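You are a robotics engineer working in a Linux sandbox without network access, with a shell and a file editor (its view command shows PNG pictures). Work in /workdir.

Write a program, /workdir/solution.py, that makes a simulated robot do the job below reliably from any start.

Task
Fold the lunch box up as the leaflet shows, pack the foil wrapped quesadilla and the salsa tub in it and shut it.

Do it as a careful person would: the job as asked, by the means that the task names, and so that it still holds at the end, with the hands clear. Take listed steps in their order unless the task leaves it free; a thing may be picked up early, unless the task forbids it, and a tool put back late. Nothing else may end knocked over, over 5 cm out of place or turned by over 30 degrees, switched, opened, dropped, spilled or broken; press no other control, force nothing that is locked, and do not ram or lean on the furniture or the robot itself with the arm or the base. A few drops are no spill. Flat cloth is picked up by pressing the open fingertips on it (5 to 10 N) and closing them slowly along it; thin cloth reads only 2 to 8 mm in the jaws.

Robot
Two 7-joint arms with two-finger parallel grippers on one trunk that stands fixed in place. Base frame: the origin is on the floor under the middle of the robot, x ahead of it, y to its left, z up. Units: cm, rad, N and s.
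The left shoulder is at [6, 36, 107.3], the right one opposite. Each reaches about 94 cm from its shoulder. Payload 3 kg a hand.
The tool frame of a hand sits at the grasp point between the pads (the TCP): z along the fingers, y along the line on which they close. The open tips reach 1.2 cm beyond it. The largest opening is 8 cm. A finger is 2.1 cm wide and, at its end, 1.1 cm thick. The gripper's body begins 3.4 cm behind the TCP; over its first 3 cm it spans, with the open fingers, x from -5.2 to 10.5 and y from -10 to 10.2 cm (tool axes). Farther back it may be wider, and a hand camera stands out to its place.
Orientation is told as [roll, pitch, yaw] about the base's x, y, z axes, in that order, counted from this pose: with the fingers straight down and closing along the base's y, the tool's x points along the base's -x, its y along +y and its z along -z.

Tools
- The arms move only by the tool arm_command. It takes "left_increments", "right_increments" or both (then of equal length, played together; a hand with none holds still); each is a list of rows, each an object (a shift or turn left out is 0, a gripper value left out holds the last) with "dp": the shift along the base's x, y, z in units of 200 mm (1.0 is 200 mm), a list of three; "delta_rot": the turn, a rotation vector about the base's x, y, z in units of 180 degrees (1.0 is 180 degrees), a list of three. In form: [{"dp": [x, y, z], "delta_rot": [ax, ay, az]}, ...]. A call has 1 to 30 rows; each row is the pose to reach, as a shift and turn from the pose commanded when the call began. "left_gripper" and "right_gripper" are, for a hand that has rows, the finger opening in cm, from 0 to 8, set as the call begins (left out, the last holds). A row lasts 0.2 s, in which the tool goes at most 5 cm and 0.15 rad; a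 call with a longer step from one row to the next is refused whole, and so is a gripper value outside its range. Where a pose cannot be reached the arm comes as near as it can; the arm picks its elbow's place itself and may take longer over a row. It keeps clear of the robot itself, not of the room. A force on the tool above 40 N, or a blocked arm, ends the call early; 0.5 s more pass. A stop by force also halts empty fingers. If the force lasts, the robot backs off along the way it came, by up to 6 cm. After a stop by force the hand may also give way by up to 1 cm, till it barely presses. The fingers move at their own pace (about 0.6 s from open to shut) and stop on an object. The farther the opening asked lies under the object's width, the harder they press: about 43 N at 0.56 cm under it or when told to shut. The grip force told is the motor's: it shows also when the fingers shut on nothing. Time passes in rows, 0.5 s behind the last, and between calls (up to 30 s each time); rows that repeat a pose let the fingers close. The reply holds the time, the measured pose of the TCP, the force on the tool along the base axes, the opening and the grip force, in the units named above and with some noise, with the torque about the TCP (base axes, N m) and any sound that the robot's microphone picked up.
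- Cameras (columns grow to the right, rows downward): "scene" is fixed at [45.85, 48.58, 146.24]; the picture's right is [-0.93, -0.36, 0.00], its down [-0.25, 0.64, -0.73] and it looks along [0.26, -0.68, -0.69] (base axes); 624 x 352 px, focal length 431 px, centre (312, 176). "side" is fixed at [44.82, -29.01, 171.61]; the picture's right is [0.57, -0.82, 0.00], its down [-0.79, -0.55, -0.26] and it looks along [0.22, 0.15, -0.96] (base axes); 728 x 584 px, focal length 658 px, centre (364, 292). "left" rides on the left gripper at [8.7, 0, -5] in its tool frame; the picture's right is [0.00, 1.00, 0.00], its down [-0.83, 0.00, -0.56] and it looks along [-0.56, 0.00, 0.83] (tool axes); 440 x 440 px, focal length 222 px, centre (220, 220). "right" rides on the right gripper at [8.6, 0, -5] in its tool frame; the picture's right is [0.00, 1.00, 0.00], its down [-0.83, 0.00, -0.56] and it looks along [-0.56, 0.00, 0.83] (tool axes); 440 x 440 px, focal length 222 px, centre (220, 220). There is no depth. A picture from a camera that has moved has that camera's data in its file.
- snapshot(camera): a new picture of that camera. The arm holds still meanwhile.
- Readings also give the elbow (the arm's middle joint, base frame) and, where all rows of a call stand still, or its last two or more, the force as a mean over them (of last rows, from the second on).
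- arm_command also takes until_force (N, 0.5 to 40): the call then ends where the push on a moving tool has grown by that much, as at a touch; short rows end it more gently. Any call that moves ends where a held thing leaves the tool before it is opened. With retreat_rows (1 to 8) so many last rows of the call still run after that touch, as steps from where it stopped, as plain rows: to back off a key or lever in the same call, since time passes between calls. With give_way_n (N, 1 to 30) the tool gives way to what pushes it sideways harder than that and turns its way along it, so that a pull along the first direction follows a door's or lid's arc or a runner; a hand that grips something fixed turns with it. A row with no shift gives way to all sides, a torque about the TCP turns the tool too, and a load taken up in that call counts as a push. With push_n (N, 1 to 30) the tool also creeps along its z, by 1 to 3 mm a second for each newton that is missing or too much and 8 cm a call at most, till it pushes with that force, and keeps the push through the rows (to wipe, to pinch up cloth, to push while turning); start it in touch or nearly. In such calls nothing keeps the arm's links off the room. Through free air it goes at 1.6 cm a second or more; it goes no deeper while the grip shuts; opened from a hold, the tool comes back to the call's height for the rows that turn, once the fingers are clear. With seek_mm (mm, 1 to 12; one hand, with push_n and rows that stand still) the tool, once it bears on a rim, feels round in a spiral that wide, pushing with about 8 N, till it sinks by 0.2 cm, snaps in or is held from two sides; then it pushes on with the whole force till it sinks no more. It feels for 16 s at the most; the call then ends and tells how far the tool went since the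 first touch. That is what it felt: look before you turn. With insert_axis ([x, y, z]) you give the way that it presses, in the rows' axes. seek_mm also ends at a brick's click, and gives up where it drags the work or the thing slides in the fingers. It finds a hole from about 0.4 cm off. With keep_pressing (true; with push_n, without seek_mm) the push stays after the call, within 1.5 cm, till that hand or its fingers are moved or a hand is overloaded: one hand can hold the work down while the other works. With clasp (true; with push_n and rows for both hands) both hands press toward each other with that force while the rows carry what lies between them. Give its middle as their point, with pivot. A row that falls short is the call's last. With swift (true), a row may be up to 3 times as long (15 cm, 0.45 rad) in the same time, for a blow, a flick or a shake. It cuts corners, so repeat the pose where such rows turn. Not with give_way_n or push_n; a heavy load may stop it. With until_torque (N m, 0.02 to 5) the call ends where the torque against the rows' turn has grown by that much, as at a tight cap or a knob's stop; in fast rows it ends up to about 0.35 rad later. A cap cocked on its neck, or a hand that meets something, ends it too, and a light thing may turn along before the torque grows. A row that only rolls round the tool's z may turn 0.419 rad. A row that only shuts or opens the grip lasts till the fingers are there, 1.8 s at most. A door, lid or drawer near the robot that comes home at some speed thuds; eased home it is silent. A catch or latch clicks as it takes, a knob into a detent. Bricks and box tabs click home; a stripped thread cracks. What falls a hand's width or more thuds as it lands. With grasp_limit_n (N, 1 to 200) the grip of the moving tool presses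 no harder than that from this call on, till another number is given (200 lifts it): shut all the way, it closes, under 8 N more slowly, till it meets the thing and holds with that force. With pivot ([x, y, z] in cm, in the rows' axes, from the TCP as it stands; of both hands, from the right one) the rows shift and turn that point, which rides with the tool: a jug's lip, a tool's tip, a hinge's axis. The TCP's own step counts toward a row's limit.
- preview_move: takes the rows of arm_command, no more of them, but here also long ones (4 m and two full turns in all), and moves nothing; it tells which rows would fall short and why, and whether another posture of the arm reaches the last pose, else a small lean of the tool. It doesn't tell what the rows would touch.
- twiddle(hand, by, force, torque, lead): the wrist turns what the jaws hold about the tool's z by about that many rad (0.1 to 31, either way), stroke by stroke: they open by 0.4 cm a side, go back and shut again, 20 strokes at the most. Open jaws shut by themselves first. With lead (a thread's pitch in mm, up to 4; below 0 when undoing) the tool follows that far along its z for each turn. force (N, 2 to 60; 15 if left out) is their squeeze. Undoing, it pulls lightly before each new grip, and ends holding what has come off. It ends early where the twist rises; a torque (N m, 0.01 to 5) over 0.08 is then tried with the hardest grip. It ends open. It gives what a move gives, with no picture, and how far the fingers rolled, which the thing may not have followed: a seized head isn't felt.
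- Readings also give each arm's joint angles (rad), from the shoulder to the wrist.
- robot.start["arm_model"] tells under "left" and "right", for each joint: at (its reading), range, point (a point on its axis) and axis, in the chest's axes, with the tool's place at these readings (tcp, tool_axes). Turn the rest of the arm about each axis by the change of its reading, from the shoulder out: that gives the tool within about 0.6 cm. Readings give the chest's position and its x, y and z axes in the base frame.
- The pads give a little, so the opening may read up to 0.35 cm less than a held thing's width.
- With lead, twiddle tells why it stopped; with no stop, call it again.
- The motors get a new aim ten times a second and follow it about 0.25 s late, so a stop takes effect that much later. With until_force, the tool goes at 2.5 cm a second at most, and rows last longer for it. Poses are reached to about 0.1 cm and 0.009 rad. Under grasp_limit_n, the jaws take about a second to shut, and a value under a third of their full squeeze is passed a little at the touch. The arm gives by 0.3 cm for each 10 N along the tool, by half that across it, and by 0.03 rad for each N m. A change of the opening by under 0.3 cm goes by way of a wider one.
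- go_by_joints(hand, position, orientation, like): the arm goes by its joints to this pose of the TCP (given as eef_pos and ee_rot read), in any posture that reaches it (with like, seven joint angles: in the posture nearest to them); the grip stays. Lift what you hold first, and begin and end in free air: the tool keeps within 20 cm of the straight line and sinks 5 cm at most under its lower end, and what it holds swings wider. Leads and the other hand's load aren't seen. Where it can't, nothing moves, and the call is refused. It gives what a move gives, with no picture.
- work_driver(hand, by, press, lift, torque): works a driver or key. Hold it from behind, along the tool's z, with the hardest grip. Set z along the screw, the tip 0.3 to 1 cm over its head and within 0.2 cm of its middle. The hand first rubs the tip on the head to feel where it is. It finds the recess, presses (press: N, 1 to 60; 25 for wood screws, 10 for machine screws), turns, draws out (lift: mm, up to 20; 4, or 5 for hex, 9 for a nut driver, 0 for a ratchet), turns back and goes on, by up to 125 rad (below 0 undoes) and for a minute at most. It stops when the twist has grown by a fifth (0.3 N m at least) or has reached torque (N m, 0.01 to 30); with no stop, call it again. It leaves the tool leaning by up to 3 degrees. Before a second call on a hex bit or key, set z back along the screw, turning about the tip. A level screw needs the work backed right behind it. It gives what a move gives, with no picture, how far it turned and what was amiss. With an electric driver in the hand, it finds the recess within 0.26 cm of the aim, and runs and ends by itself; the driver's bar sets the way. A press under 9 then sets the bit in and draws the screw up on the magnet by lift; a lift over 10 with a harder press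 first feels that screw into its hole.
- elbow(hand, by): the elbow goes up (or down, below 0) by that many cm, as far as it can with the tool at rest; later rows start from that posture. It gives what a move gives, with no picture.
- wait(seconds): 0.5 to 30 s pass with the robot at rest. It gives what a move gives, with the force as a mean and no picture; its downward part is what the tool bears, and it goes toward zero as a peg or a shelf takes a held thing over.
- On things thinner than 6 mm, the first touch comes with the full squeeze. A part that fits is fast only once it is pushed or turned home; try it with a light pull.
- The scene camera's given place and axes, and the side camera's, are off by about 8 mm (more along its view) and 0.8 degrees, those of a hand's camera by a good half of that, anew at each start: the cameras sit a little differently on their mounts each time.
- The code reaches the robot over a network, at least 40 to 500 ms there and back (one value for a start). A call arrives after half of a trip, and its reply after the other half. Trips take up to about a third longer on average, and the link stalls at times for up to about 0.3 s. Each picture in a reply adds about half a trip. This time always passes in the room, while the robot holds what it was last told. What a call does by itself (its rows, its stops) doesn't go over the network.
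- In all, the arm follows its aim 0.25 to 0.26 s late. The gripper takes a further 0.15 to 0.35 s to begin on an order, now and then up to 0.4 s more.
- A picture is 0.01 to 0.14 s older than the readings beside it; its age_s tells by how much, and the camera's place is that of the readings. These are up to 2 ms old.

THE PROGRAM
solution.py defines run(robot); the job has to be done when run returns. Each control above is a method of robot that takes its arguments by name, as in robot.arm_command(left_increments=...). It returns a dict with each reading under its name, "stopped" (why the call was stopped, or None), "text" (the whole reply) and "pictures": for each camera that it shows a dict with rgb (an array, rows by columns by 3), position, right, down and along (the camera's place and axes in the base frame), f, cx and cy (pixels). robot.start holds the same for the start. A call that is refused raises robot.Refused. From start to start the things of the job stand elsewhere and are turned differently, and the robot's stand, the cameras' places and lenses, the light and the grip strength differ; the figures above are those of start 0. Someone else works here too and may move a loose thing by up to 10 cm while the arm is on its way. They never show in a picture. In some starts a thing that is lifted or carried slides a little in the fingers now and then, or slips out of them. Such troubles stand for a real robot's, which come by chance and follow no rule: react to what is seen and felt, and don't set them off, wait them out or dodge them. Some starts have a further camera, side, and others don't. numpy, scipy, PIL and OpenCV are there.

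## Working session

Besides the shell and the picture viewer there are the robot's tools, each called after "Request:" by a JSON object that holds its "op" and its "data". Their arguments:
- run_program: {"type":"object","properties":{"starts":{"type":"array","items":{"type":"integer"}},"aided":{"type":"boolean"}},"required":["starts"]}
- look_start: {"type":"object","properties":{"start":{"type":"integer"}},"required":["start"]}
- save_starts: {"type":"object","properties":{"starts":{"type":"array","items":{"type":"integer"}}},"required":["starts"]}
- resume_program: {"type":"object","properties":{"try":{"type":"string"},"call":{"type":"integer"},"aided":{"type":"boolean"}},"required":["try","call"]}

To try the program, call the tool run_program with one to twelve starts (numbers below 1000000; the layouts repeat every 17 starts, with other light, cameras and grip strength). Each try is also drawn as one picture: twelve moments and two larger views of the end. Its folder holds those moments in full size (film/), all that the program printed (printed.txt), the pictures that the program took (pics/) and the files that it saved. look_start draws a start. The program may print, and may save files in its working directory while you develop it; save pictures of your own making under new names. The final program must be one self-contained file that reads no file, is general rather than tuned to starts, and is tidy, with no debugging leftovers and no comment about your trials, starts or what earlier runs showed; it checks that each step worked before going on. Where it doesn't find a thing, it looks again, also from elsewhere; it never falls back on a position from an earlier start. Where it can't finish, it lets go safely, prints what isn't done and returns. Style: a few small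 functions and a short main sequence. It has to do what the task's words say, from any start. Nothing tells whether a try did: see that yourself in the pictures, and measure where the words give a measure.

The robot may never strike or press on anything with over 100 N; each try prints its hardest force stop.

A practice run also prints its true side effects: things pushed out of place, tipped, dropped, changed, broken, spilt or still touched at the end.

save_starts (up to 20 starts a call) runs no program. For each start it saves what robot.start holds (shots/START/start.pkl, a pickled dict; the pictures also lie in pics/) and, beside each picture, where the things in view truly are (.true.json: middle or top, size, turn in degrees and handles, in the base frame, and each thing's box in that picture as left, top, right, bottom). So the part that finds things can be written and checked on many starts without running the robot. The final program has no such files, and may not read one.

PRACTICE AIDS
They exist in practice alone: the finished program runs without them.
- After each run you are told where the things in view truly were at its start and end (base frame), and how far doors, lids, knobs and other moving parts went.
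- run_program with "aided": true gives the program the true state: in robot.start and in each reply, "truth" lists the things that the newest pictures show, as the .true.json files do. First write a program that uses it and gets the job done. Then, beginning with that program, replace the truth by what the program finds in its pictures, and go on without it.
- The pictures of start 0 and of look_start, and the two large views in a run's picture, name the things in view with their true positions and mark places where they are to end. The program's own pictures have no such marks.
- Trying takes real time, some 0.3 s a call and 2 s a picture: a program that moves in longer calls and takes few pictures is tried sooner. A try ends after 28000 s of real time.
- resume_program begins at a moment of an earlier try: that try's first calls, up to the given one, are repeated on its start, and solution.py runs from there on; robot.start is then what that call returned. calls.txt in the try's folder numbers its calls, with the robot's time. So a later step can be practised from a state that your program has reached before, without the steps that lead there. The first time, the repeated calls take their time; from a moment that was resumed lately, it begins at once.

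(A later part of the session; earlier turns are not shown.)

Request:
{"op": "run_program", "data": {"starts": [1,2,3,4,7,9,13,15], "aided": true}}

```text
start 1: the program ran to its end; ended at 679 s after 399 calls; force stops 0; side effects: none; picture: runs/091_start1/film.png
truly, at the start (base frame, cm): lunch box middle [59.1, -9.8, 74.1], turned -133.0 degrees; foil wrapped quesadilla middle [65.5, -37.3, 74.8], turned 148.0 degrees; lunch box inside top [59.4, -10.1, 74.3], turned -133.0 degrees; salsa tub middle [50.9, -36.2, 75.0], turned 120.0 degrees; lunch box front wall middle [53.5, -4.5, 74.1], turned to 0.0 degrees (shut 90.0, open 0.0); lunch box right front ear middle [46.5, -12.1, 74.1], turned to -0.0 degrees (shut 90.0, open 0.0); lunch box left front ear middle [60.6, 2.9, 74.1], turned to -0.0 degrees (shut 90.0, open 0.0); lunch box right outer wall middle [51.7, -17.8, 74.1], turned to -0.0 degrees (shut 90.0, open 0.0); lunch box left outer wall middle [66.6, -1.9, 74.1], turned to -0.0 degrees (shut 90.0, open 0.0); lunch box right wall top middle [49.7, -19.9, 74.1], turned to 0.0 degrees (shut 90.0, open 0.0); lunch box right inner wall middle [47.8, -21.9, 74.1], turned to 0.0 degrees (shut 90.0, open 0.0); lunch box left wall top middle [68.6, 0.2, 74.1], turned to 0.0 degrees (shut 90.0, open 0.0); lunch box back wall middle [64.8, -15.2, 74.1], turned to -0.0 degrees (shut 90.0, open 0.0); lunch box left inner wall middle [70.5, 2.3, 74.1], turned to 0.0 degrees (shut 90.0, open 0.0); lunch box right back ear middle [57.7, -22.6, 74.1], turned to 0.0 degrees (shut 90.0, open 0.0); lunch box right lid wing middle [64.3, -27.1, 74.1], turned to 0.0 degrees (shut 90.0, open 0.0)
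truly, at the end (base frame, cm): lunch box middle [53.4, -10.5, 74.1], turned -94.0 degrees; foil wrapped quesadilla middle [58.4, -40.7, 74.8], turned -180.0 degrees; lunch box inside top [53.8, -10.6, 74.3], turned -94.0 degrees; salsa tub middle [47.3, -40.6, 75.0], turned 120.0 degrees; lunch box right lid wing middle [61.5, -20.1, 83.8], turned to 0.6 degrees (shut 90.0, open 0.0); lunch box right inner wall middle [52.8, -20.0, 79.7], turned to 72.1 degrees (shut 90.0, open 0.0); lunch box left lid wing middle [62.7, -2.1, 83.9], turned to 1.4 degrees (shut 90.0, open 0.0); lunch box right wall top middle [52.6, -22.2, 78.4], turned to 35.2 degrees (shut 90.0, open 0.0); lunch box tuck flap middle [64.5, -11.3, 90.6], turned to 1.0 degrees (shut 90.0, open 0.0); lunch box right front ear middle [48.2, -18.5, 77.4], turned to 83.6 degrees (shut 90.0, open 0.0); lunch box left front ear middle [49.1, -1.1, 77.3], turned to 61.2 degrees (shut 90.0, open 0.0); lunch box right outer wall middle [52.7, -20.5, 76.1], turned to 49.0 degrees (shut 90.0, open 0.0); lunch box right back ear middle [56.8, -19.1, 77.2], turned to 81.6 degrees (shut 90.0, open 0.0); lunch box lid middle [62.1, -11.1, 83.7], turned to 0.0 degrees (shut 90.0, open 0.0); lunch box left inner wall middle [54.5, 6.0, 74.3], turned to 1.2 degrees (shut 90.0, open 0.0); lunch box left wall top middle [54.3, 3.2, 74.2], turned to 1.2 degrees (shut 90.0, open 0.0)
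truly, parts that move: lunch box front wall turns from 90 (shut) to 0 (open) degrees: 0 at the start, -0.1 to 92.7 on the way, 56.2 at the end; lunch box right front ear turns from 90 (shut) to 0 (open) degrees: -0 at the start, -0 to 166.5 on the way, 83.6 at the end; lunch box left front ear turns from 90 (shut) to 0 (open) degrees: -0 at the start, -0.1 to 148.9 on the way, 61.2 at the end; lunch box right outer wall turns from 90 (shut) to 0 (open) degrees: -0 at the start, -0 to 90.5 on the way, 49 at the end; lunch box left outer wall turns from 90 (shut) to 0 (open) degrees: -0 at the start, -0.1 to 2.5 on the way, 0.5 at the end; lunch box right wall top turns from 90 (shut) to 0 (open) degrees: 0 at the start, 0 to 69.3 on the way, 35.2 at the end; lunch box right inner wall turns from 90 (shut) to 0 (open) degrees: 0 at the start, 0 to 121.9 on the way, 72.1 at the end; lunch box left wall top turns from 90 (shut) to 0 (open) degrees: 0 at the start, -0.2 to 1.2 on the way, 1.2 at the end
Stopped: the box is not in sight. Not done: lock right side, crease left flap, lock left side, place box, pack, pack, fold wings, shut lid

start 2: the program ran to its end; ended at 839 s after 487 calls; force stops 0; side effects: lunch lid is still touched; lunch flap is still touched; picture: runs/091_start2/film.png
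truly, at the start (base frame, cm): lunch box middle [47.2, -6.7, 74.1], turned -146.0 degrees; foil wrapped quesadilla middle [38.5, -27.4, 74.8], turned -10.0 degrees; lunch box inside top [47.4, -7.0, 74.3], turned -146.0 degrees; salsa tub middle [52.3, -42.9, 75.0], turned 6.0 degrees; lunch box left outer wall middle [56.2, -0.7, 74.1], turned to -0.0 degrees (shut 90.0, open 0.0); lunch box left wall top middle [58.6, 0.9, 74.1], turned to 0.0 degrees (shut 90.0, open 0.0); lunch box left inner wall middle [61.0, 2.5, 74.1], turned to 0.0 degrees (shut 90.0, open 0.0); lunch box left front ear middle [51.5, 5.4, 74.1], turned to -0.0 degrees (shut 90.0, open 0.0); lunch box left back ear middle [59.9, -7.4, 74.1], turned to 0.0 degrees (shut 90.0, open 0.0); lunch box front wall middle [42.9, -0.2, 74.1], turned to 0.0 degrees (shut 90.0, open 0.0); lunch box back wall middle [51.5, -13.2, 74.1], turned to -0.0 degrees (shut 90.0, open 0.0); lunch box left lid wing middle [63.3, -14.7, 74.1], turned to 0.0 degrees (shut 90.0, open 0.0); lunch box lid middle [55.7, -19.6, 74.1], turned to -0.0 degrees (shut 90.0, open 0.0); lunch box right front ear middle [34.4, -6.0, 74.1], turned to -0.0 degrees (shut 90.0, open 0.0); lunch box right outer wall middle [38.1, -12.7, 74.1], turned to -0.0 degrees (shut 90.0, open 0.0); lunch box right lid wing middle [48.2, -24.6, 74.1], turned to 0.0 degrees (shut 90.0, open 0.0)
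truly, at the end (base frame, cm): lunch box middle [48.2, -5.2, 74.1], turned -89.0 degrees; foil wrapped quesadilla middle [47.4, -7.5, 75.1], turned 3.0 degrees; lunch box inside top [48.6, -5.2, 74.3], turned -89.0 degrees; salsa tub middle [45.7, -2.6, 75.3], turned -36.0 degrees; lunch box tuck flap middle [52.1, -5.1, 88.7], turned to 109.2 degrees (shut 90.0, open 0.0); lunch box lid middle [54.1, -5.1, 84.3], turned to 5.3 degrees (shut 90.0, open 0.0); lunch box right lid wing middle [52.5, -11.9, 84.4], turned to 103.3 degrees (shut 90.0, open 0.0); lunch box left lid wing middle [52.2, 1.7, 84.4], turned to 103.3 degrees (shut 90.0, open 0.0); lunch box back wall middle [53.7, -5.1, 76.7], turned to 83.6 degrees (shut 90.0, open 0.0); lunch box right wall top middle [48.4, -13.2, 79.3], turned to 79.1 degrees (shut 90.0, open 0.0); lunch box right back ear middle [51.6, -13.1, 76.8], turned to 89.4 degrees (shut 90.0, open 0.0); lunch box left wall top middle [48.0, 2.8, 79.3], turned to 86.0 degrees (shut 90.0, open 0.0); lunch box right inner wall middle [48.4, -12.8, 76.9], turned to 100.0 degrees (shut 90.0, open 0.0); lunch box right outer wall middle [48.4, -13.6, 76.7], turned to 89.5 degrees (shut 90.0, open 0.0); lunch box left back ear middle [51.3, 2.9, 76.8], turned to 89.4 degrees (shut 90.0, open 0.0); lunch box left inner wall middle [48.0, 2.4, 76.8], turned to 93.2 degrees (shut 90.0, open 0.0)
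truly, parts that move: lunch box left outer wall turns from 90 (shut) to 0 (open) degrees: -0 at the start, -0.1 to 90.2 on the way, 89.4 at the end; lunch box left wall top turns from 90 (shut) to 0 (open) degrees: 0 at the start, -0.2 to 89 on the way, 86 at the end; lunch box left inner wall turns from 90 (shut) to 0 (open) degrees: 0 at the start, 0 to 101.5 on the way, 93.2 at the end; lunch box left front ear turns from 90 (shut) to 0 (open) degrees: -0 at the start, -0.3 to 165.3 on the way, 89.4 at the end; lunch box left back ear turns from 90 (shut) to 0 (open) degrees: 0 at the start, -3.2 to 161.3 on the way, 89.4 at the end; lunch box front wall turns from 90 (shut) to 0 (open) degrees: 0 at the start, 0 to 92.7 on the way, 86.5 at the end; lunch box back wall turns from 90 (shut) to 0 (open) degrees: -0 at the start, -0 to 137.8 on the way, 83.6 at the end; lunch box left lid wing turns from 90 (shut) to 0 (open) degrees: 0 at the start, 0 to 172 on the way, 103.3 at the end
Stopped: stopped in row 20 (left hand): the arm was blocked (forearm on something outside); the commanded pose is now the measured one. Not done: shut lid

start 3: the program ran to its end; ended at 701 s after 444 calls; force stops 0; side effects: none; picture: runs/091_start3/film.png
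truly, at the start (base frame, cm): lunch box middle [56.2, -9.9, 74.1], turned -32.0 degrees; foil wrapped quesadilla middle [47.5, -27.1, 74.8], turned -76.0 degrees; lunch box inside top [56.4, -9.5, 74.3], turned -32.0 degrees; salsa tub middle [55.1, -38.1, 75.0], turned 59.0 degrees; lunch box left back ear middle [51.6, 2.1, 74.1], turned to 0.0 degrees (shut 90.0, open 0.0); lunch box left outer wall middle [47.0, -4.0, 74.1], turned to -0.0 degrees (shut 90.0, open 0.0); lunch box back wall middle [60.4, -3.2, 74.1], turned to -0.0 degrees (shut 90.0, open 0.0); lunch box left lid wing middle [56.9, 8.1, 74.1], turned to 0.0 degrees (shut 90.0, open 0.0); lunch box left wall top middle [44.5, -2.5, 74.1], turned to 0.0 degrees (shut 90.0, open 0.0); lunch box left inner wall middle [42.2, -1.0, 74.1], turned to 0.0 degrees (shut 90.0, open 0.0); lunch box lid middle [64.4, 3.2, 74.1], turned to -0.0 degrees (shut 90.0, open 0.0); lunch box left front ear middle [43.4, -10.9, 74.1], turned to -0.0 degrees (shut 90.0, open 0.0); lunch box front wall middle [52.1, -16.4, 74.1], turned to 0.0 degrees (shut 90.0, open 0.0); lunch box tuck flap middle [68.3, 9.4, 74.1], turned to -0.0 degrees (shut 90.0, open 0.0); lunch box right back ear middle [69.0, -8.9, 74.1], turned to 0.0 degrees (shut 90.0, open 0.0); lunch box right lid wing middle [72.1, -1.5, 74.1], turned to 0.0 degrees (shut 90.0, open 0.0)
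truly, at the end (base frame, cm): lunch box middle [49.0, -5.1, 74.1], turned -89.0 degrees; foil wrapped quesadilla middle [48.5, -7.6, 75.1], turned 3.0 degrees; lunch box inside top [49.4, -5.1, 74.3], turned -89.0 degrees; salsa tub middle [46.9, -2.6, 75.3], turned 63.0 degrees; lunch box left wall top middle [48.8, 2.9, 79.2], turned to 93.6 degrees (shut 90.0, open 0.0); lunch box left outer wall middle [48.8, 3.2, 76.7], turned to 89.4 degrees (shut 90.0, open 0.0); lunch box left front ear middle [45.7, 2.8, 76.7], turned to 89.4 degrees (shut 90.0, open 0.0); lunch box left inner wall middle [48.8, 2.5, 76.7], turned to 85.6 degrees (shut 90.0, open 0.0); lunch box left lid wing middle [48.8, 1.7, 78.1], turned to 103.2 degrees (shut 90.0, open 0.0); lunch box left back ear middle [51.8, 3.0, 76.6], turned to 89.4 degrees (shut 90.0, open 0.0); green lid middle [51.8, 21.2, 75.2], turned 90.0 degrees; white lid middle [43.0, 21.2, 75.2], turned 90.0 degrees; lunch box lid middle [49.3, -5.1, 79.9], turned to 84.3 degrees (shut 90.0, open 0.0); lunch box tuck flap middle [44.1, -5.2, 78.3], turned to 92.7 degrees (shut 90.0, open 0.0); red lid middle [60.6, 21.2, 75.2], turned 90.0 degrees; lunch box front wall middle [43.6, -5.2, 76.7], turned to 86.9 degrees (shut 90.0, open 0.0)
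truly, parts that move: lunch box left back ear turns from 90 (shut) to 0 (open) degrees: 0 at the start, -2.9 to 161.6 on the way, 89.4 at the end; lunch box left outer wall turns from 90 (shut) to 0 (open) degrees: -0 at the start, -0.2 to 90.5 on the way, 89.4 at the end; lunch box back wall turns from 90 (shut) to 0 (open) degrees: -0 at the start, -0 to 137.5 on the way, 88.7 at the end; lunch box left lid wing turns from 90 (shut) to 0 (open) degrees: 0 at the start, 0 to 172 on the way, 103.2 at the end; lunch box left wall top turns from 90 (shut) to 0 (open) degrees: 0 at the start, -0.2 to 98 on the way, 93.6 at the end; lunch box left inner wall turns from 90 (shut) to 0 (open) degrees: 0 at the start, 0 to 95.2 on the way, 85.6 at the end; lunch box lid turns from 90 (shut) to 0 (open) degrees: -0 at the start, -0.3 to 84.9 on the way, 84.3 at the end; lunch box left front ear turns from 90 (shut) to 0 (open) degrees: -0 at the start, -0.4 to 159.9 on the way, 89.4 at the end
The lunch box is folded, packed and shut.

start 4: the program ran to its end; ended at 199 s after 135 calls; force stops 0; side effects: none; picture: runs/091_start4/film.png
truly, at the start (base frame, cm): lunch box middle [53.4, -12.3, 74.1], turned -100.0 degrees; foil wrapped quesadilla middle [69.6, -37.6, 74.8], turned 62.0 degrees; lunch box inside top [53.8, -12.3, 74.3], turned -100.0 degrees; salsa tub middle [60.9, -30.7, 75.0], turned -96.0 degrees; lunch box right inner wall middle [50.4, -28.6, 74.1], turned to 0.0 degrees (shut 90.0, open 0.0); lunch box right wall top middle [50.9, -25.8, 74.1], turned to 0.0 degrees (shut 90.0, open 0.0); lunch box right outer wall middle [51.4, -23.0, 74.1], turned to -0.0 degrees (shut 90.0, open 0.0); lunch box right back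 ear middle [59.0, -23.8, 74.1], turned to 0.0 degrees (shut 90.0, open 0.0); lunch box right front ear middle [44.0, -21.0, 74.1], turned to -0.0 degrees (shut 90.0, open 0.0); lunch box left back ear middle [62.8, -3.6, 74.1], turned to 0.0 degrees (shut 90.0, open 0.0); lunch box right lid wing middle [67.0, -24.0, 74.1], turned to 0.0 degrees (shut 90.0, open 0.0); lunch box left wall top middle [55.9, 1.3, 74.1], turned to 0.0 degrees (shut 90.0, open 0.0); lunch box left inner wall middle [56.4, 4.1, 74.1], turned to 0.0 degrees (shut 90.0, open 0.0); lunch box left outer wall middle [55.4, -1.6, 74.1], turned to -0.0 degrees (shut 90.0, open 0.0); lunch box left lid wing middle [70.3, -6.2, 74.1], turned to 0.0 degrees (shut 90.0, open 0.0); lunch box left front ear middle [47.7, -0.8, 74.1], turned to -0.0 degrees (shut 90.0, open 0.0)
truly, at the end (base frame, cm): lunch box middle [49.0, -7.9, 74.1], turned -94.0 degrees; foil wrapped quesadilla middle [50.2, -40.7, 74.8], turned 0.0 degrees; lunch box inside top [49.4, -8.0, 74.3], turned -94.0 degrees; salsa tub middle [61.3, -40.6, 75.0], turned -97.0 degrees; lunch box left front ear middle [42.8, 2.8, 75.8], turned to 0.0 degrees (shut 90.0, open 0.0); lunch box left inner wall middle [50.3, 8.6, 74.2], turned to -0.0 degrees (shut 90.0, open 0.0); lunch box left wall top middle [50.1, 5.8, 74.2], turned to 0.2 degrees (shut 90.0, open 0.0); lunch box right inner wall middle [47.7, -24.5, 74.2], turned to -0.0 degrees (shut 90.0, open 0.0); lunch box left outer wall middle [49.9, 2.9, 74.2], turned to 0.4 degrees (shut 90.0, open 0.0); lunch box right wall top middle [47.9, -21.7, 74.2], turned to 0.5 degrees (shut 90.0, open 0.0); lunch box left back ear middle [57.3, 1.7, 74.9], turned to 0.3 degrees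 (shut 90.0, open 0.0); lunch box right back ear middle [55.7, -18.8, 75.0], turned to 1.2 degrees (shut 90.0, open 0.0); lunch box right outer wall middle [48.2, -18.8, 74.2], turned to 0.2 degrees (shut 90.0, open 0.0); lunch box right front ear middle [41.3, -17.6, 75.8], turned to 1.0 degrees (shut 90.0, open 0.0); lunch box left lid wing middle [64.7, -0.1, 77.5], turned to 0.2 degrees (shut 90.0, open 0.0); lunch box right lid wing middle [63.2, -18.1, 77.5], turned to 1.3 degrees (shut 90.0, open 0.0)
truly, parts that move: lunch box right inner wall turns from 90 (shut) to 0 (open) degrees: 0 at the start, 0 to 0 on the way, -0 at the end; lunch box right wall top turns from 90 (shut) to 0 (open) degrees: 0 at the start, 0 to 0.6 on the way, 0.5 at the end; lunch box right outer wall turns from 90 (shut) to 0 (open) degrees: -0 at the start, -0 to 1.3 on the way, 0.2 at the end; lunch box right back ear turns from 90 (shut) to 0 (open) degrees: 0 at the start, 0 to 1.4 on the way, 1.2 at the end; lunch box right front ear turns from 90 (shut) to 0 (open) degrees: -0 at the start, -0 to 1 on the way, 1 at the end; lunch box left back ear turns from 90 (shut) to 0 (open) degrees: 0 at the start, 0 to 0.3 on the way, 0.3 at the end; lunch box right lid wing turns from 90 (shut) to 0 (open) degrees: 0 at the start, 0 to 1.4 on the way, 1.3 at the end; lunch box left wall top turns from 90 (shut) to 0 (open) degrees: 0 at the start, 0 to 0.3 on the way, 0.2 at the end
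Stopped: the robot refused: 8.03 is not a number from 0 to 8. Not done: raise front, raise back, fold right ears, crease right flap, fold left ears, lock right side, crease left flap, lock left side, place box, pack, pack, fold wings, shut lid

start 7: the program ran to its end; ended at 667 s after 392 calls; force stops 3, the hardest at 40 N; side effects: none; picture: runs/091_start7/film.png
truly, at the start (base frame, cm): lunch box middle [38.1, -20.1, 74.1], turned -79.0 degrees; foil wrapped quesadilla middle [51.6, -40.3, 74.8], turned -141.0 degrees; lunch box inside top [38.5, -20.0, 74.3], turned -79.0 degrees; salsa tub middle [36.2, -51.5, 75.0], turned -162.0 degrees; lunch box left lid wing middle [51.6, -8.2, 74.1], turned to 0.0 degrees (shut 90.0, open 0.0); lunch box left back ear middle [43.7, -8.5, 74.1], turned to 0.0 degrees (shut 90.0, open 0.0); lunch box lid middle [53.3, -17.1, 74.1], turned to -0.0 degrees (shut 90.0, open 0.0); lunch box back wall middle [45.8, -18.6, 74.1], turned to -0.0 degrees (shut 90.0, open 0.0); lunch box left outer wall middle [36.0, -9.4, 74.1], turned to -0.0 degrees (shut 90.0, open 0.0); lunch box left wall top middle [35.4, -6.6, 74.1], turned to 0.0 degrees (shut 90.0, open 0.0); lunch box left inner wall middle [34.9, -3.8, 74.1], turned to 0.0 degrees (shut 90.0, open 0.0); lunch box tuck flap middle [60.4, -15.7, 74.1], turned to -0.0 degrees (shut 90.0, open 0.0); lunch box leaflet middle [75.2, -2.0, 87.3], turned -74.0 degrees; lunch box left front ear middle [28.6, -11.5, 74.1], turned to -0.0 degrees (shut 90.0, open 0.0); lunch box right lid wing middle [55.1, -25.9, 74.1], turned to 0.0 degrees (shut 90.0, open 0.0); lunch box right back ear middle [47.7, -28.7, 74.1], turned to 0.0 degrees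 (shut 90.0, open 0.0)
truly, at the end (base frame, cm): lunch box middle [48.0, -5.0, 74.1], turned -90.0 degrees; foil wrapped quesadilla middle [47.8, -7.1, 75.1], turned -179.0 degrees; lunch box inside top [48.4, -5.0, 74.3], turned -90.0 degrees; salsa tub middle [36.2, -51.5, 75.0], turned -162.0 degrees; lunch box tuck flap middle [54.4, -5.0, 91.6], turned to 0.9 degrees (shut 90.0, open 0.0); lunch box left lid wing middle [53.9, 4.1, 84.4], turned to -0.2 degrees (shut 90.0, open 0.0); lunch box lid middle [53.9, -5.0, 84.3], turned to -0.3 degrees (shut 90.0, open 0.0); lunch box left wall top middle [47.9, 3.0, 79.2], turned to 92.4 degrees (shut 90.0, open 0.0); lunch box left outer wall middle [47.9, 3.4, 76.7], turned to 89.4 degrees (shut 90.0, open 0.0); lunch box left back ear middle [51.1, 3.0, 76.7], turned to 89.4 degrees (shut 90.0, open 0.0); lunch box left inner wall middle [47.9, 2.7, 76.7], turned to 86.8 degrees (shut 90.0, open 0.0); lunch box left front ear middle [44.8, 3.0, 76.7], turned to 89.4 degrees (shut 90.0, open 0.0); lunch box right lid wing middle [54.0, -14.0, 84.4], turned to 0.9 degrees (shut 90.0, open 0.0); lunch box back wall middle [53.4, -5.0, 76.7], turned to 86.0 degrees (shut 90.0, open 0.0); lunch box front wall middle [42.6, -5.0, 76.7], turned to 87.1 degrees (shut 90.0, open 0.0); red lid middle [50.6, 21.2, 75.2], turned 90.0 degrees
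truly, parts that move: lunch box left lid wing turns from 90 (shut) to 0 (open) degrees: 0 at the start, -0.2 to 2.3 on the way, -0.2 at the end; lunch box left back ear turns from 90 (shut) to 0 (open) degrees: 0 at the start, -3 to 162.2 on the way, 89.4 at the end; lunch box lid turns from 90 (shut) to 0 (open) degrees: -0 at the start, -1.2 to 12.7 on the way, -0.3 at the end; lunch box back wall turns from 90 (shut) to 0 (open) degrees: -0 at the start, -0 to 137.7 on the way, 86 at the end; lunch box left outer wall turns from 90 (shut) to 0 (open) degrees: -0 at the start, -0 to 90.5 on the way, 89.4 at the end; lunch box left wall top turns from 90 (shut) to 0 (open) degrees: 0 at the start, -0.2 to 98.6 on the way, 92.4 at the end; lunch box left inner wall turns from 90 (shut) to 0 (open) degrees: 0 at the start, 0 to 97 on the way, 86.8 at the end; lunch box tuck flap turns from 90 (shut) to 0 (open) degrees: -0 at the start, -0 to 1.3 on the way, 0.9 at the end
Stopped: stopped (right hand): the force on the tool passed its limit at 40 N (the readings are from after the stop); the commanded pose is now the measured one. Not done: pack, fold wings, shut lid

start 9: the program ran to its end; ended at 560 s after 327 calls; force stops 0; side effects: none; picture: runs/091_start9/film.png
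truly, at the start (base frame, cm): lunch box middle [46.2, -4.6, 74.1], turned 165.0 degrees; foil wrapped quesadilla middle [49.2, -40.2, 74.8], turned -174.0 degrees; lunch box inside top [46.1, -5.0, 74.3], turned 165.0 degrees; salsa tub middle [39.8, -37.4, 75.0], turned 174.0 degrees; lunch box tuck flap middle [40.2, -26.5, 74.1], turned to -0.0 degrees (shut 90.0, open 0.0); lunch box lid middle [42.1, -19.5, 74.1], turned to -0.0 degrees (shut 90.0, open 0.0); lunch box left lid wing middle [50.8, -22.0, 74.1], turned to 0.0 degrees (shut 90.0, open 0.0); lunch box left front ear middle [58.2, 0.0, 74.1], turned to -0.0 degrees (shut 90.0, open 0.0); lunch box leaflet middle [82.4, -6.4, 87.3], turned -85.0 degrees; lunch box right lid wing middle [33.4, -17.2, 74.1], turned to 0.0 degrees (shut 90.0, open 0.0); lunch box left wall top middle [59.5, -8.3, 74.1], turned to 0.0 degrees (shut 90.0, open 0.0); lunch box left outer wall middle [56.7, -7.5, 74.1], turned to -0.0 degrees (shut 90.0, open 0.0); lunch box left inner wall middle [62.2, -9.0, 74.1], turned to 0.0 degrees (shut 90.0, open 0.0); lunch box front wall middle [48.3, 2.9, 74.1], turned to 0.0 degrees (shut 90.0, open 0.0); lunch box back wall middle [44.1, -12.1, 74.1], turned to -0.0 degrees (shut 90.0, open 0.0); lunch box left back ear middle [54.1, -14.7, 74.1], turned to 0.0 degrees (shut 90.0, open 0.0)
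truly, at the end (base frame, cm): lunch box middle [46.8, -8.6, 79.1], turned -87.0 degrees; foil wrapped quesadilla middle [49.2, -40.2, 74.8], turned -174.0 degrees; lunch box inside top [47.1, -8.6, 78.8], turned -87.0 degrees; salsa tub middle [59.7, -40.7, 75.0], turned 174.0 degrees; lunch box left front ear middle [47.7, 0.0, 84.6], turned to 74.1 degrees (shut 90.0, open 0.0); lunch box right front ear middle [48.5, -16.8, 84.6], turned to 82.9 degrees (shut 90.0, open 0.0); lunch box right wall top middle [51.3, -20.1, 80.6], turned to 37.7 degrees (shut 90.0, open 0.0); lunch box left inner wall middle [46.3, 8.0, 79.2], turned to 1.2 degrees (shut 90.0, open 0.0); lunch box left wall top middle [46.3, 5.1, 79.1], turned to 1.2 degrees (shut 90.0, open 0.0); lunch box front wall middle [46.4, -8.7, 86.0], turned to 57.1 degrees (shut 90.0, open 0.0); lunch box right inner wall middle [52.4, -17.7, 81.1], turned to 71.0 degrees (shut 90.0, open 0.0); lunch box left outer wall middle [46.3, 2.3, 79.1], turned to 1.2 degrees (shut 90.0, open 0.0); lunch box right outer wall middle [49.1, -18.5, 79.8], turned to 49.4 degrees (shut 90.0, open 0.0); lunch box right back ear middle [51.5, -16.8, 76.4], turned to 79.9 degrees (shut 90.0, open 0.0); lunch box left back ear middle [50.6, 1.8, 74.2], turned to 1.3 degrees (shut 90.0, open 0.0); lunch box left lid wing middle [58.6, 1.0, 74.2], turned to 1.3 degrees (shut 90.0, open 0.0)
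truly, parts that move: lunch box tuck flap turns from 90 (shut) to 0 (open) degrees: -0 at the start, -0 to 1.2 on the way, 1 at the end; lunch box lid turns from 90 (shut) to 0 (open) degrees: -0 at the start, -1.1 to 12.7 on the way, 0.4 at the end; lunch box left lid wing turns from 90 (shut) to 0 (open) degrees: 0 at the start, 0 to 3.5 on the way, 1.3 at the end; lunch box left front ear turns from 90 (shut) to 0 (open) degrees: -0 at the start, -0.2 to 152.7 on the way, 74.1 at the end; lunch box right lid wing turns from 90 (shut) to 0 (open) degrees: 0 at the start, 0 to 1.1 on the way, 0.4 at the end; lunch box left wall top turns from 90 (shut) to 0 (open) degrees: 0 at the start, -1.4 to 1.2 on the way, 1.2 at the end; lunch box left outer wall turns from 90 (shut) to 0 (open) degrees: -0 at the start, -6.5 to 2.5 on the way, 1.2 at the end; lunch box left inner wall turns from 90 (shut) to 0 (open) degrees: 0 at the start, -0.6 to 1.2 on the way, 1.2 at the end
Stopped: the robot refused: 8.03 is not a number from 0 to 8. Not done: lock right side, crease left flap, lock left side, place box, pack, pack, fold wings, shut lid

start 13: the program ran to its end; ended at 717 s after 436 calls; force stops 0; side effects: none; picture: runs/091_start13/film.png
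truly, at the start (base frame, cm): lunch box middle [65.9, -20.0, 74.1], turned 32.0 degrees; foil wrapped quesadilla middle [51.9, -44.6, 74.8], turned -39.0 degrees; lunch box inside top [65.7, -19.6, 74.3], turned 32.0 degrees; salsa tub middle [60.6, -43.4, 75.0], turned -2.0 degrees; lunch box right lid wing middle [65.4, -2.0, 74.1], turned to 0.0 degrees (shut 90.0, open 0.0); lunch box right back ear middle [70.6, -8.0, 74.1], turned to 0.0 degrees (shut 90.0, open 0.0); lunch box lid middle [57.8, -6.9, 74.1], turned to -0.0 degrees (shut 90.0, open 0.0); lunch box tuck flap middle [53.9, -0.7, 74.1], turned to -0.0 degrees (shut 90.0, open 0.0); lunch box back wall middle [61.8, -13.3, 74.1], turned to -0.0 degrees (shut 90.0, open 0.0); lunch box right outer wall middle [75.2, -14.2, 74.1], turned to -0.0 degrees (shut 90.0, open 0.0); lunch box right wall top middle [77.6, -12.7, 74.1], turned to 0.0 degrees (shut 90.0, open 0.0); lunch box right inner wall middle [80.0, -11.2, 74.1], turned to 0.0 degrees (shut 90.0, open 0.0); red lid middle [65.6, 16.2, 75.2], turned 90.0 degrees; lunch box left lid wing middle [50.0, -11.5, 74.1], turned to 0.0 degrees (shut 90.0, open 0.0); green lid middle [56.8, 16.2, 75.2], turned 90.0 degrees; lunch box left back ear middle [53.2, -18.9, 74.1], turned to 0.0 degrees (shut 90.0, open 0.0)
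truly, at the end (base frame, cm): lunch box middle [49.2, -5.3, 74.1], turned -88.0 degrees; foil wrapped quesadilla middle [48.5, -7.4, 75.1], turned 4.0 degrees; lunch box inside top [49.6, -5.3, 74.3], turned -88.0 degrees; salsa tub middle [47.2, -2.8, 75.3], turned 1.0 degrees; white lid middle [48.0, 16.2, 75.2], turned 90.0 degrees; lunch box left wall top middle [48.9, 2.7, 79.3], turned to 90.4 degrees (shut 90.0, open 0.0); lunch box left outer wall middle [48.9, 3.0, 76.7], turned to 89.4 degrees (shut 90.0, open 0.0); lunch box left front ear middle [45.8, 2.6, 76.7], turned to 89.4 degrees (shut 90.0, open 0.0); lunch box left inner wall middle [49.0, 2.3, 76.7], turned to 88.8 degrees (shut 90.0, open 0.0); lunch box left lid wing middle [48.8, 1.4, 78.1], turned to 103.3 degrees (shut 90.0, open 0.0); lunch box left back ear middle [51.9, 2.8, 76.5], turned to 89.5 degrees (shut 90.0, open 0.0); green lid middle [56.8, 16.2, 75.2], turned 90.0 degrees; guacamole cup middle [48.0, 24.8, 75.7], turned 90.0 degrees; lunch box lid middle [49.3, -5.3, 79.9], turned to 81.8 degrees (shut 90.0, open 0.0); lunch box tuck flap middle [44.2, -5.5, 78.3], turned to 95.3 degrees (shut 90.0, open 0.0); salsa cup middle [56.8, 24.8, 75.7], turned 90.0 degrees
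truly, parts that move: lunch box right lid wing turns from 90 (shut) to 0 (open) degrees: 0 at the start, 0 to 172 on the way, 103.2 at the end; lunch box right back ear turns from 90 (shut) to 0 (open) degrees: 0 at the start, -1.1 to 151.6 on the way, 89.4 at the end; lunch box lid turns from 90 (shut) to 0 (open) degrees: -0 at the start, -0.5 to 82 on the way, 81.8 at the end; lunch box tuck flap turns from 90 (shut) to 0 (open) degrees: -0 at the start, -0 to 117.5 on the way, 95.3 at the end; lunch box back wall turns from 90 (shut) to 0 (open) degrees: -0 at the start, -0 to 137.7 on the way, 91.2 at the end; lunch box right outer wall turns from 90 (shut) to 0 (open) degrees: -0 at the start, -0 to 90.4 on the way, 89.5 at the end; lunch box right wall top turns from 90 (shut) to 0 (open) degrees: 0 at the start, 0 to 80.1 on the way, 79.2 at the end; lunch box right inner wall turns from 90 (shut) to 0 (open) degrees: 0 at the start, 0 to 111.1 on the way, 99.9 at the end
The lunch box is folded, packed and shut.

start 15: the program ran to its end; ended at 357 s after 230 calls; force stops 0; side effects: lunch left inner is still touched; picture: runs/091_start15/film.png
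truly, at the start (base frame, cm): lunch box middle [61.4, -16.3, 74.1], turned 15.0 degrees; foil wrapped quesadilla middle [46.3, -39.7, 74.8], turned 166.0 degrees; lunch box inside top [61.3, -15.9, 74.3], turned 15.0 degrees; salsa tub middle [57.3, -42.5, 75.0], turned 18.0 degrees; lunch box left lid wing middle [48.6, -3.6, 74.1], turned to 0.0 degrees (shut 90.0, open 0.0); lunch box left back ear middle [49.5, -11.6, 74.1], turned to 0.0 degrees (shut 90.0, open 0.0); lunch box lid middle [57.4, -1.4, 74.1], turned to -0.0 degrees (shut 90.0, open 0.0); lunch box back wall middle [59.4, -8.7, 74.1], turned to -0.0 degrees (shut 90.0, open 0.0); lunch box tuck flap middle [55.5, 5.7, 74.1], turned to -0.0 degrees (shut 90.0, open 0.0); lunch box left outer wall middle [50.9, -19.1, 74.1], turned to -0.0 degrees (shut 90.0, open 0.0); lunch box left wall top middle [48.1, -19.9, 74.1], turned to 0.0 degrees (shut 90.0, open 0.0); lunch box left inner wall middle [45.4, -20.6, 74.1], turned to 0.0 degrees (shut 90.0, open 0.0); lunch box right lid wing middle [66.1, 1.1, 74.1], turned to 0.0 degrees (shut 90.0, open 0.0); white lid middle [48.0, 16.2, 75.2], turned 90.0 degrees; lunch box right back ear middle [69.3, -6.2, 74.1], turned to 0.0 degrees (shut 90.0, open 0.0); lunch box left front ear middle [53.5, -26.4, 74.1], turned to -0.0 degrees (shut 90.0, open 0.0)
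truly, at the end (base frame, cm): lunch box middle [48.4, -8.7, 74.2], turned -90.0 degrees; foil wrapped quesadilla middle [48.4, -43.0, 74.8], turned 180.0 degrees; lunch box inside top [48.8, -8.7, 74.3], turned -90.0 degrees; salsa tub middle [57.3, -42.5, 75.0], turned 18.0 degrees; lunch box left inner wall middle [48.2, 7.9, 74.1], turned to 0.1 degrees (shut 90.0, open 0.0); lunch box left wall top middle [48.3, 5.1, 74.1], turned to -0.1 degrees (shut 90.0, open 0.0); lunch box left outer wall middle [48.3, 2.2, 74.1], turned to -0.0 degrees (shut 90.0, open 0.0); white lid middle [48.0, 16.2, 75.2], turned 90.0 degrees; lunch box left front ear middle [41.7, 1.5, 76.1], turned to 0.1 degrees (shut 90.0, open 0.0); lunch box left back ear middle [55.8, 1.6, 75.0], turned to 0.3 degrees (shut 90.0, open 0.0); green lid middle [56.8, 16.2, 75.2], turned 90.0 degrees; guacamole cup middle [48.0, 24.8, 75.7], turned 90.0 degrees; lunch box left lid wing middle [63.2, 0.4, 77.8], turned to 0.2 degrees (shut 90.0, open 0.0); lunch box tuck flap middle [69.9, -8.6, 80.4], turned to 0.1 degrees (shut 90.0, open 0.0); salsa cup middle [56.8, 24.8, 75.7], turned 90.0 degrees; lunch box front wall middle [41.7, -8.8, 76.2], turned to 55.3 degrees (shut 90.0, open 0.0)
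truly, parts that move: lunch box left lid wing turns from 90 (shut) to 0 (open) degrees: 0 at the start, 0 to 0.3 on the way, 0.2 at the end; lunch box left back ear turns from 90 (shut) to 0 (open) degrees: 0 at the start, 0 to 0.3 on the way, 0.3 at the end; lunch box lid turns from 90 (shut) to 0 (open) degrees: -0 at the start, -0.4 to 1.1 on the way, -0.3 at the end; lunch box back wall turns from 90 (shut) to 0 (open) degrees: -0 at the start, -0 to 21.2 on the way, 21.2 at the end; lunch box tuck flap turns from 90 (shut) to 0 (open) degrees: -0 at the start, -0 to 0.1 on the way, 0.1 at the end; lunch box left outer wall turns from 90 (shut) to 0 (open) degrees: -0 at the start, -0 to 0.7 on the way, -0 at the end; lunch box left wall top turns from 90 (shut) to 0 (open) degrees: 0 at the start, -0.1 to 0.3 on the way, -0.1 at the end; lunch box left inner wall turns from 90 (shut) to 0 (open) degrees: 0 at the start, 0 to 0.1 on the way, 0.1 at the end
Stopped: the robot refused: it found no way there; nothing moved. Not done: raise back, fold right ears, crease right flap, fold left ears, lock right side, crease left flap, lock left side, place box, pack, pack, fold wings, shut lid
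```

```bash
cd /workdir; for s in 1 2 3 4 7 9 13 15; do echo "#### $s"; grep -E "^==|FAILED|STOP|REFUSED" runs/091_start$s/log.txt | cut -c1-200 | awk '/^==/{printf "%s ", $2; next}{print "\n" $0}'; echo; done
```

```text
#### 1
0 1 
   STOP stopped in row 3 (right hand): the held thing left the tool; the commanded pose is now the measured one | 

   FAILED check:2 the quesadilla slipped out

   FAILED pick:15 the quesadilla is not in sight

   STOP stopped in row 6 (right hand): the force on the tool changed by as much as was asked; the commanded pose now lies on the row's lin | 

   FAILED check:2 stopped in row 6 (right hand): the force on the tool changed by as much as was asked; the commanded pose now lies on the row's line, as far along as the tool got
2 
   STOP stopped in row 6 (right hand): the force on the tool changed by as much as was asked; the commanded pose now lies on the row's lin | 

   FAILED check:2 stopped in row 6 (right hand): the force on the tool changed by as much as was asked; the commanded pose now lies on the row's line, as far along as the tool got
3 4 5 6 7 8 
   STOP stopped in row 1 (right hand): the held thing left the tool; the commanded pose is now the measured one | 

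   FAILED check:2 the tabs did not click home

   STOP stopped in row 4 (right hand): the held thing left the tool; the commanded pose is now the measured one | 

   FAILED check:2 the box is not in sight

   FAILED check:2 the box is not in sight

#### 2
0 1 
   STOP stopped in row 6 (right hand): the force on the tool changed by as much as was asked; the commanded pose now lies on the row's lin | 

   FAILED check:2 stopped in row 6 (right hand): the force on the tool changed by as much as was asked; the commanded pose now lies on the row's line, as far along as the tool got
2 3 4 5 6 7 8 9 10 11 12 13 
   STOP stopped in row 14 (right hand): the force on the tool changed by as much as was asked; the commanded pose now lies on the row's li | 

   FAILED check:2 stopped in row 14 (right hand): the force on the tool changed by as much as was asked; the commanded pose now lies on the row's line, as far along as the tool got
14 15 
   FAILED check:2 the box is not as expected

   STOP stopped in row 20 (left hand): the arm was blocked (forearm on something outside); the commanded pose is now the measured one | ide); the commanded pose is now the measured one 1.9 -1.6 -2.0 2

   FAILED check:2 stopped in row 20 (left hand): the arm was blocked (forearm on something outside); the commanded pose is now the measured one

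   STOP stopped in row 20 (left hand): the arm was blocked (forearm on something outside); the commanded pose is now the measured one | ide); the commanded pose is now the measured one 1.9 -1.6 -2.0 2

   FAILED check:2 stopped in row 20 (left hand): the arm was blocked (forearm on something outside); the commanded pose is now the measured one

#### 3
0 1 2 3 4 5 6 7 8 9 10 11 12 13 14 15 
   STOP stopped in row 10 (right hand): the held thing left the tool; the commanded pose is now the measured one | 

#### 4
0 1 
   STOP stopped in row 6 (right hand): the force on the tool changed by as much as was asked; the commanded pose now lies on the row's lin | 

   FAILED check:2 stopped in row 6 (right hand): the force on the tool changed by as much as was asked; the commanded pose now lies on the row's line, as far along as the tool got
2 3 
   FAILED check:2 the card is not in the fingers

   FAILED check:2 the box is not in sight

   FAILED recover:5 the robot refused: 8.03 is not a number from 0 to 8

   REFUSED recover:5 the robot refused: 8.03 is not a number from 0 to 8

#### 7
0 1 
   STOP stopped in row 6 (right hand): the force on the tool changed by as much as was asked; the commanded pose now lies on the row's lin | 

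   FAILED check:2 stopped in row 6 (right hand): the force on the tool changed by as much as was asked; the commanded pose now lies on the row's line, as far along as the tool got
2 3 4 5 6 7 8 9 10 11 12 13 
   STOP stopped (right hand): the force on the tool passed its limit at 40 N (the readings are from after the stop); the commanded pose is | 

   FAILED check:2 stopped (right hand): the force on the tool passed its limit at 40 N (the readings are from after the stop); the commanded pose is now the measured one

   STOP stopped (right hand): the force on the tool passed its limit at 40 N (the readings are from after the stop); the commanded pose is | 

   FAILED check:2 stopped (right hand): the force on the tool passed its limit at 40 N (the readings are from after the stop); the commanded pose is now the measured one

   STOP stopped (right hand): the force on the tool passed its limit at 40 N (the readings are from after the stop); the commanded pose is | 

   FAILED check:2 stopped (right hand): the force on the tool passed its limit at 40 N (the readings are from after the stop); the commanded pose is now the measured one

#### 9
0 1 2 3 4 5 6 7 8 
   STOP stopped in row 3 (right hand): the held thing left the tool; the commanded pose is now the measured one | 

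   STOP stopped in row 3 (right hand): the held thing left the tool; the commanded pose is now the measured one | 

   STOP stopped in row 2 (right hand): the held thing left the tool; the commanded pose is now the measured one | 

   FAILED check:2 the tabs did not click home

   FAILED check:2 the box is not in sight

   FAILED recover:5 the robot refused: 8.03 is not a number from 0 to 8

   REFUSED recover:5 the robot refused: 8.03 is not a number from 0 to 8

#### 13
0 1 2 3 4 5 6 7 8 9 10 11 12 13 14 15 
   STOP stopped in row 11 (right hand): the held thing left the tool; the commanded pose is now the measured one | 

#### 15
0 1 2 3 4 
   FAILED raise_back:15 the robot refused: it found no way there; nothing moved

   REFUSED raise_back:15 the robot refused: it found no way there; nothing moved

   FAILED raise_back:15 the robot refused: it found no way there; nothing moved

   REFUSED raise_back:15 the robot refused: it found no way there; nothing moved

   FAILED raise_back:15 the robot refused: it found no way there; nothing moved

   REFUSED raise_back:15 the robot refused: it found no way there; nothing moved
```

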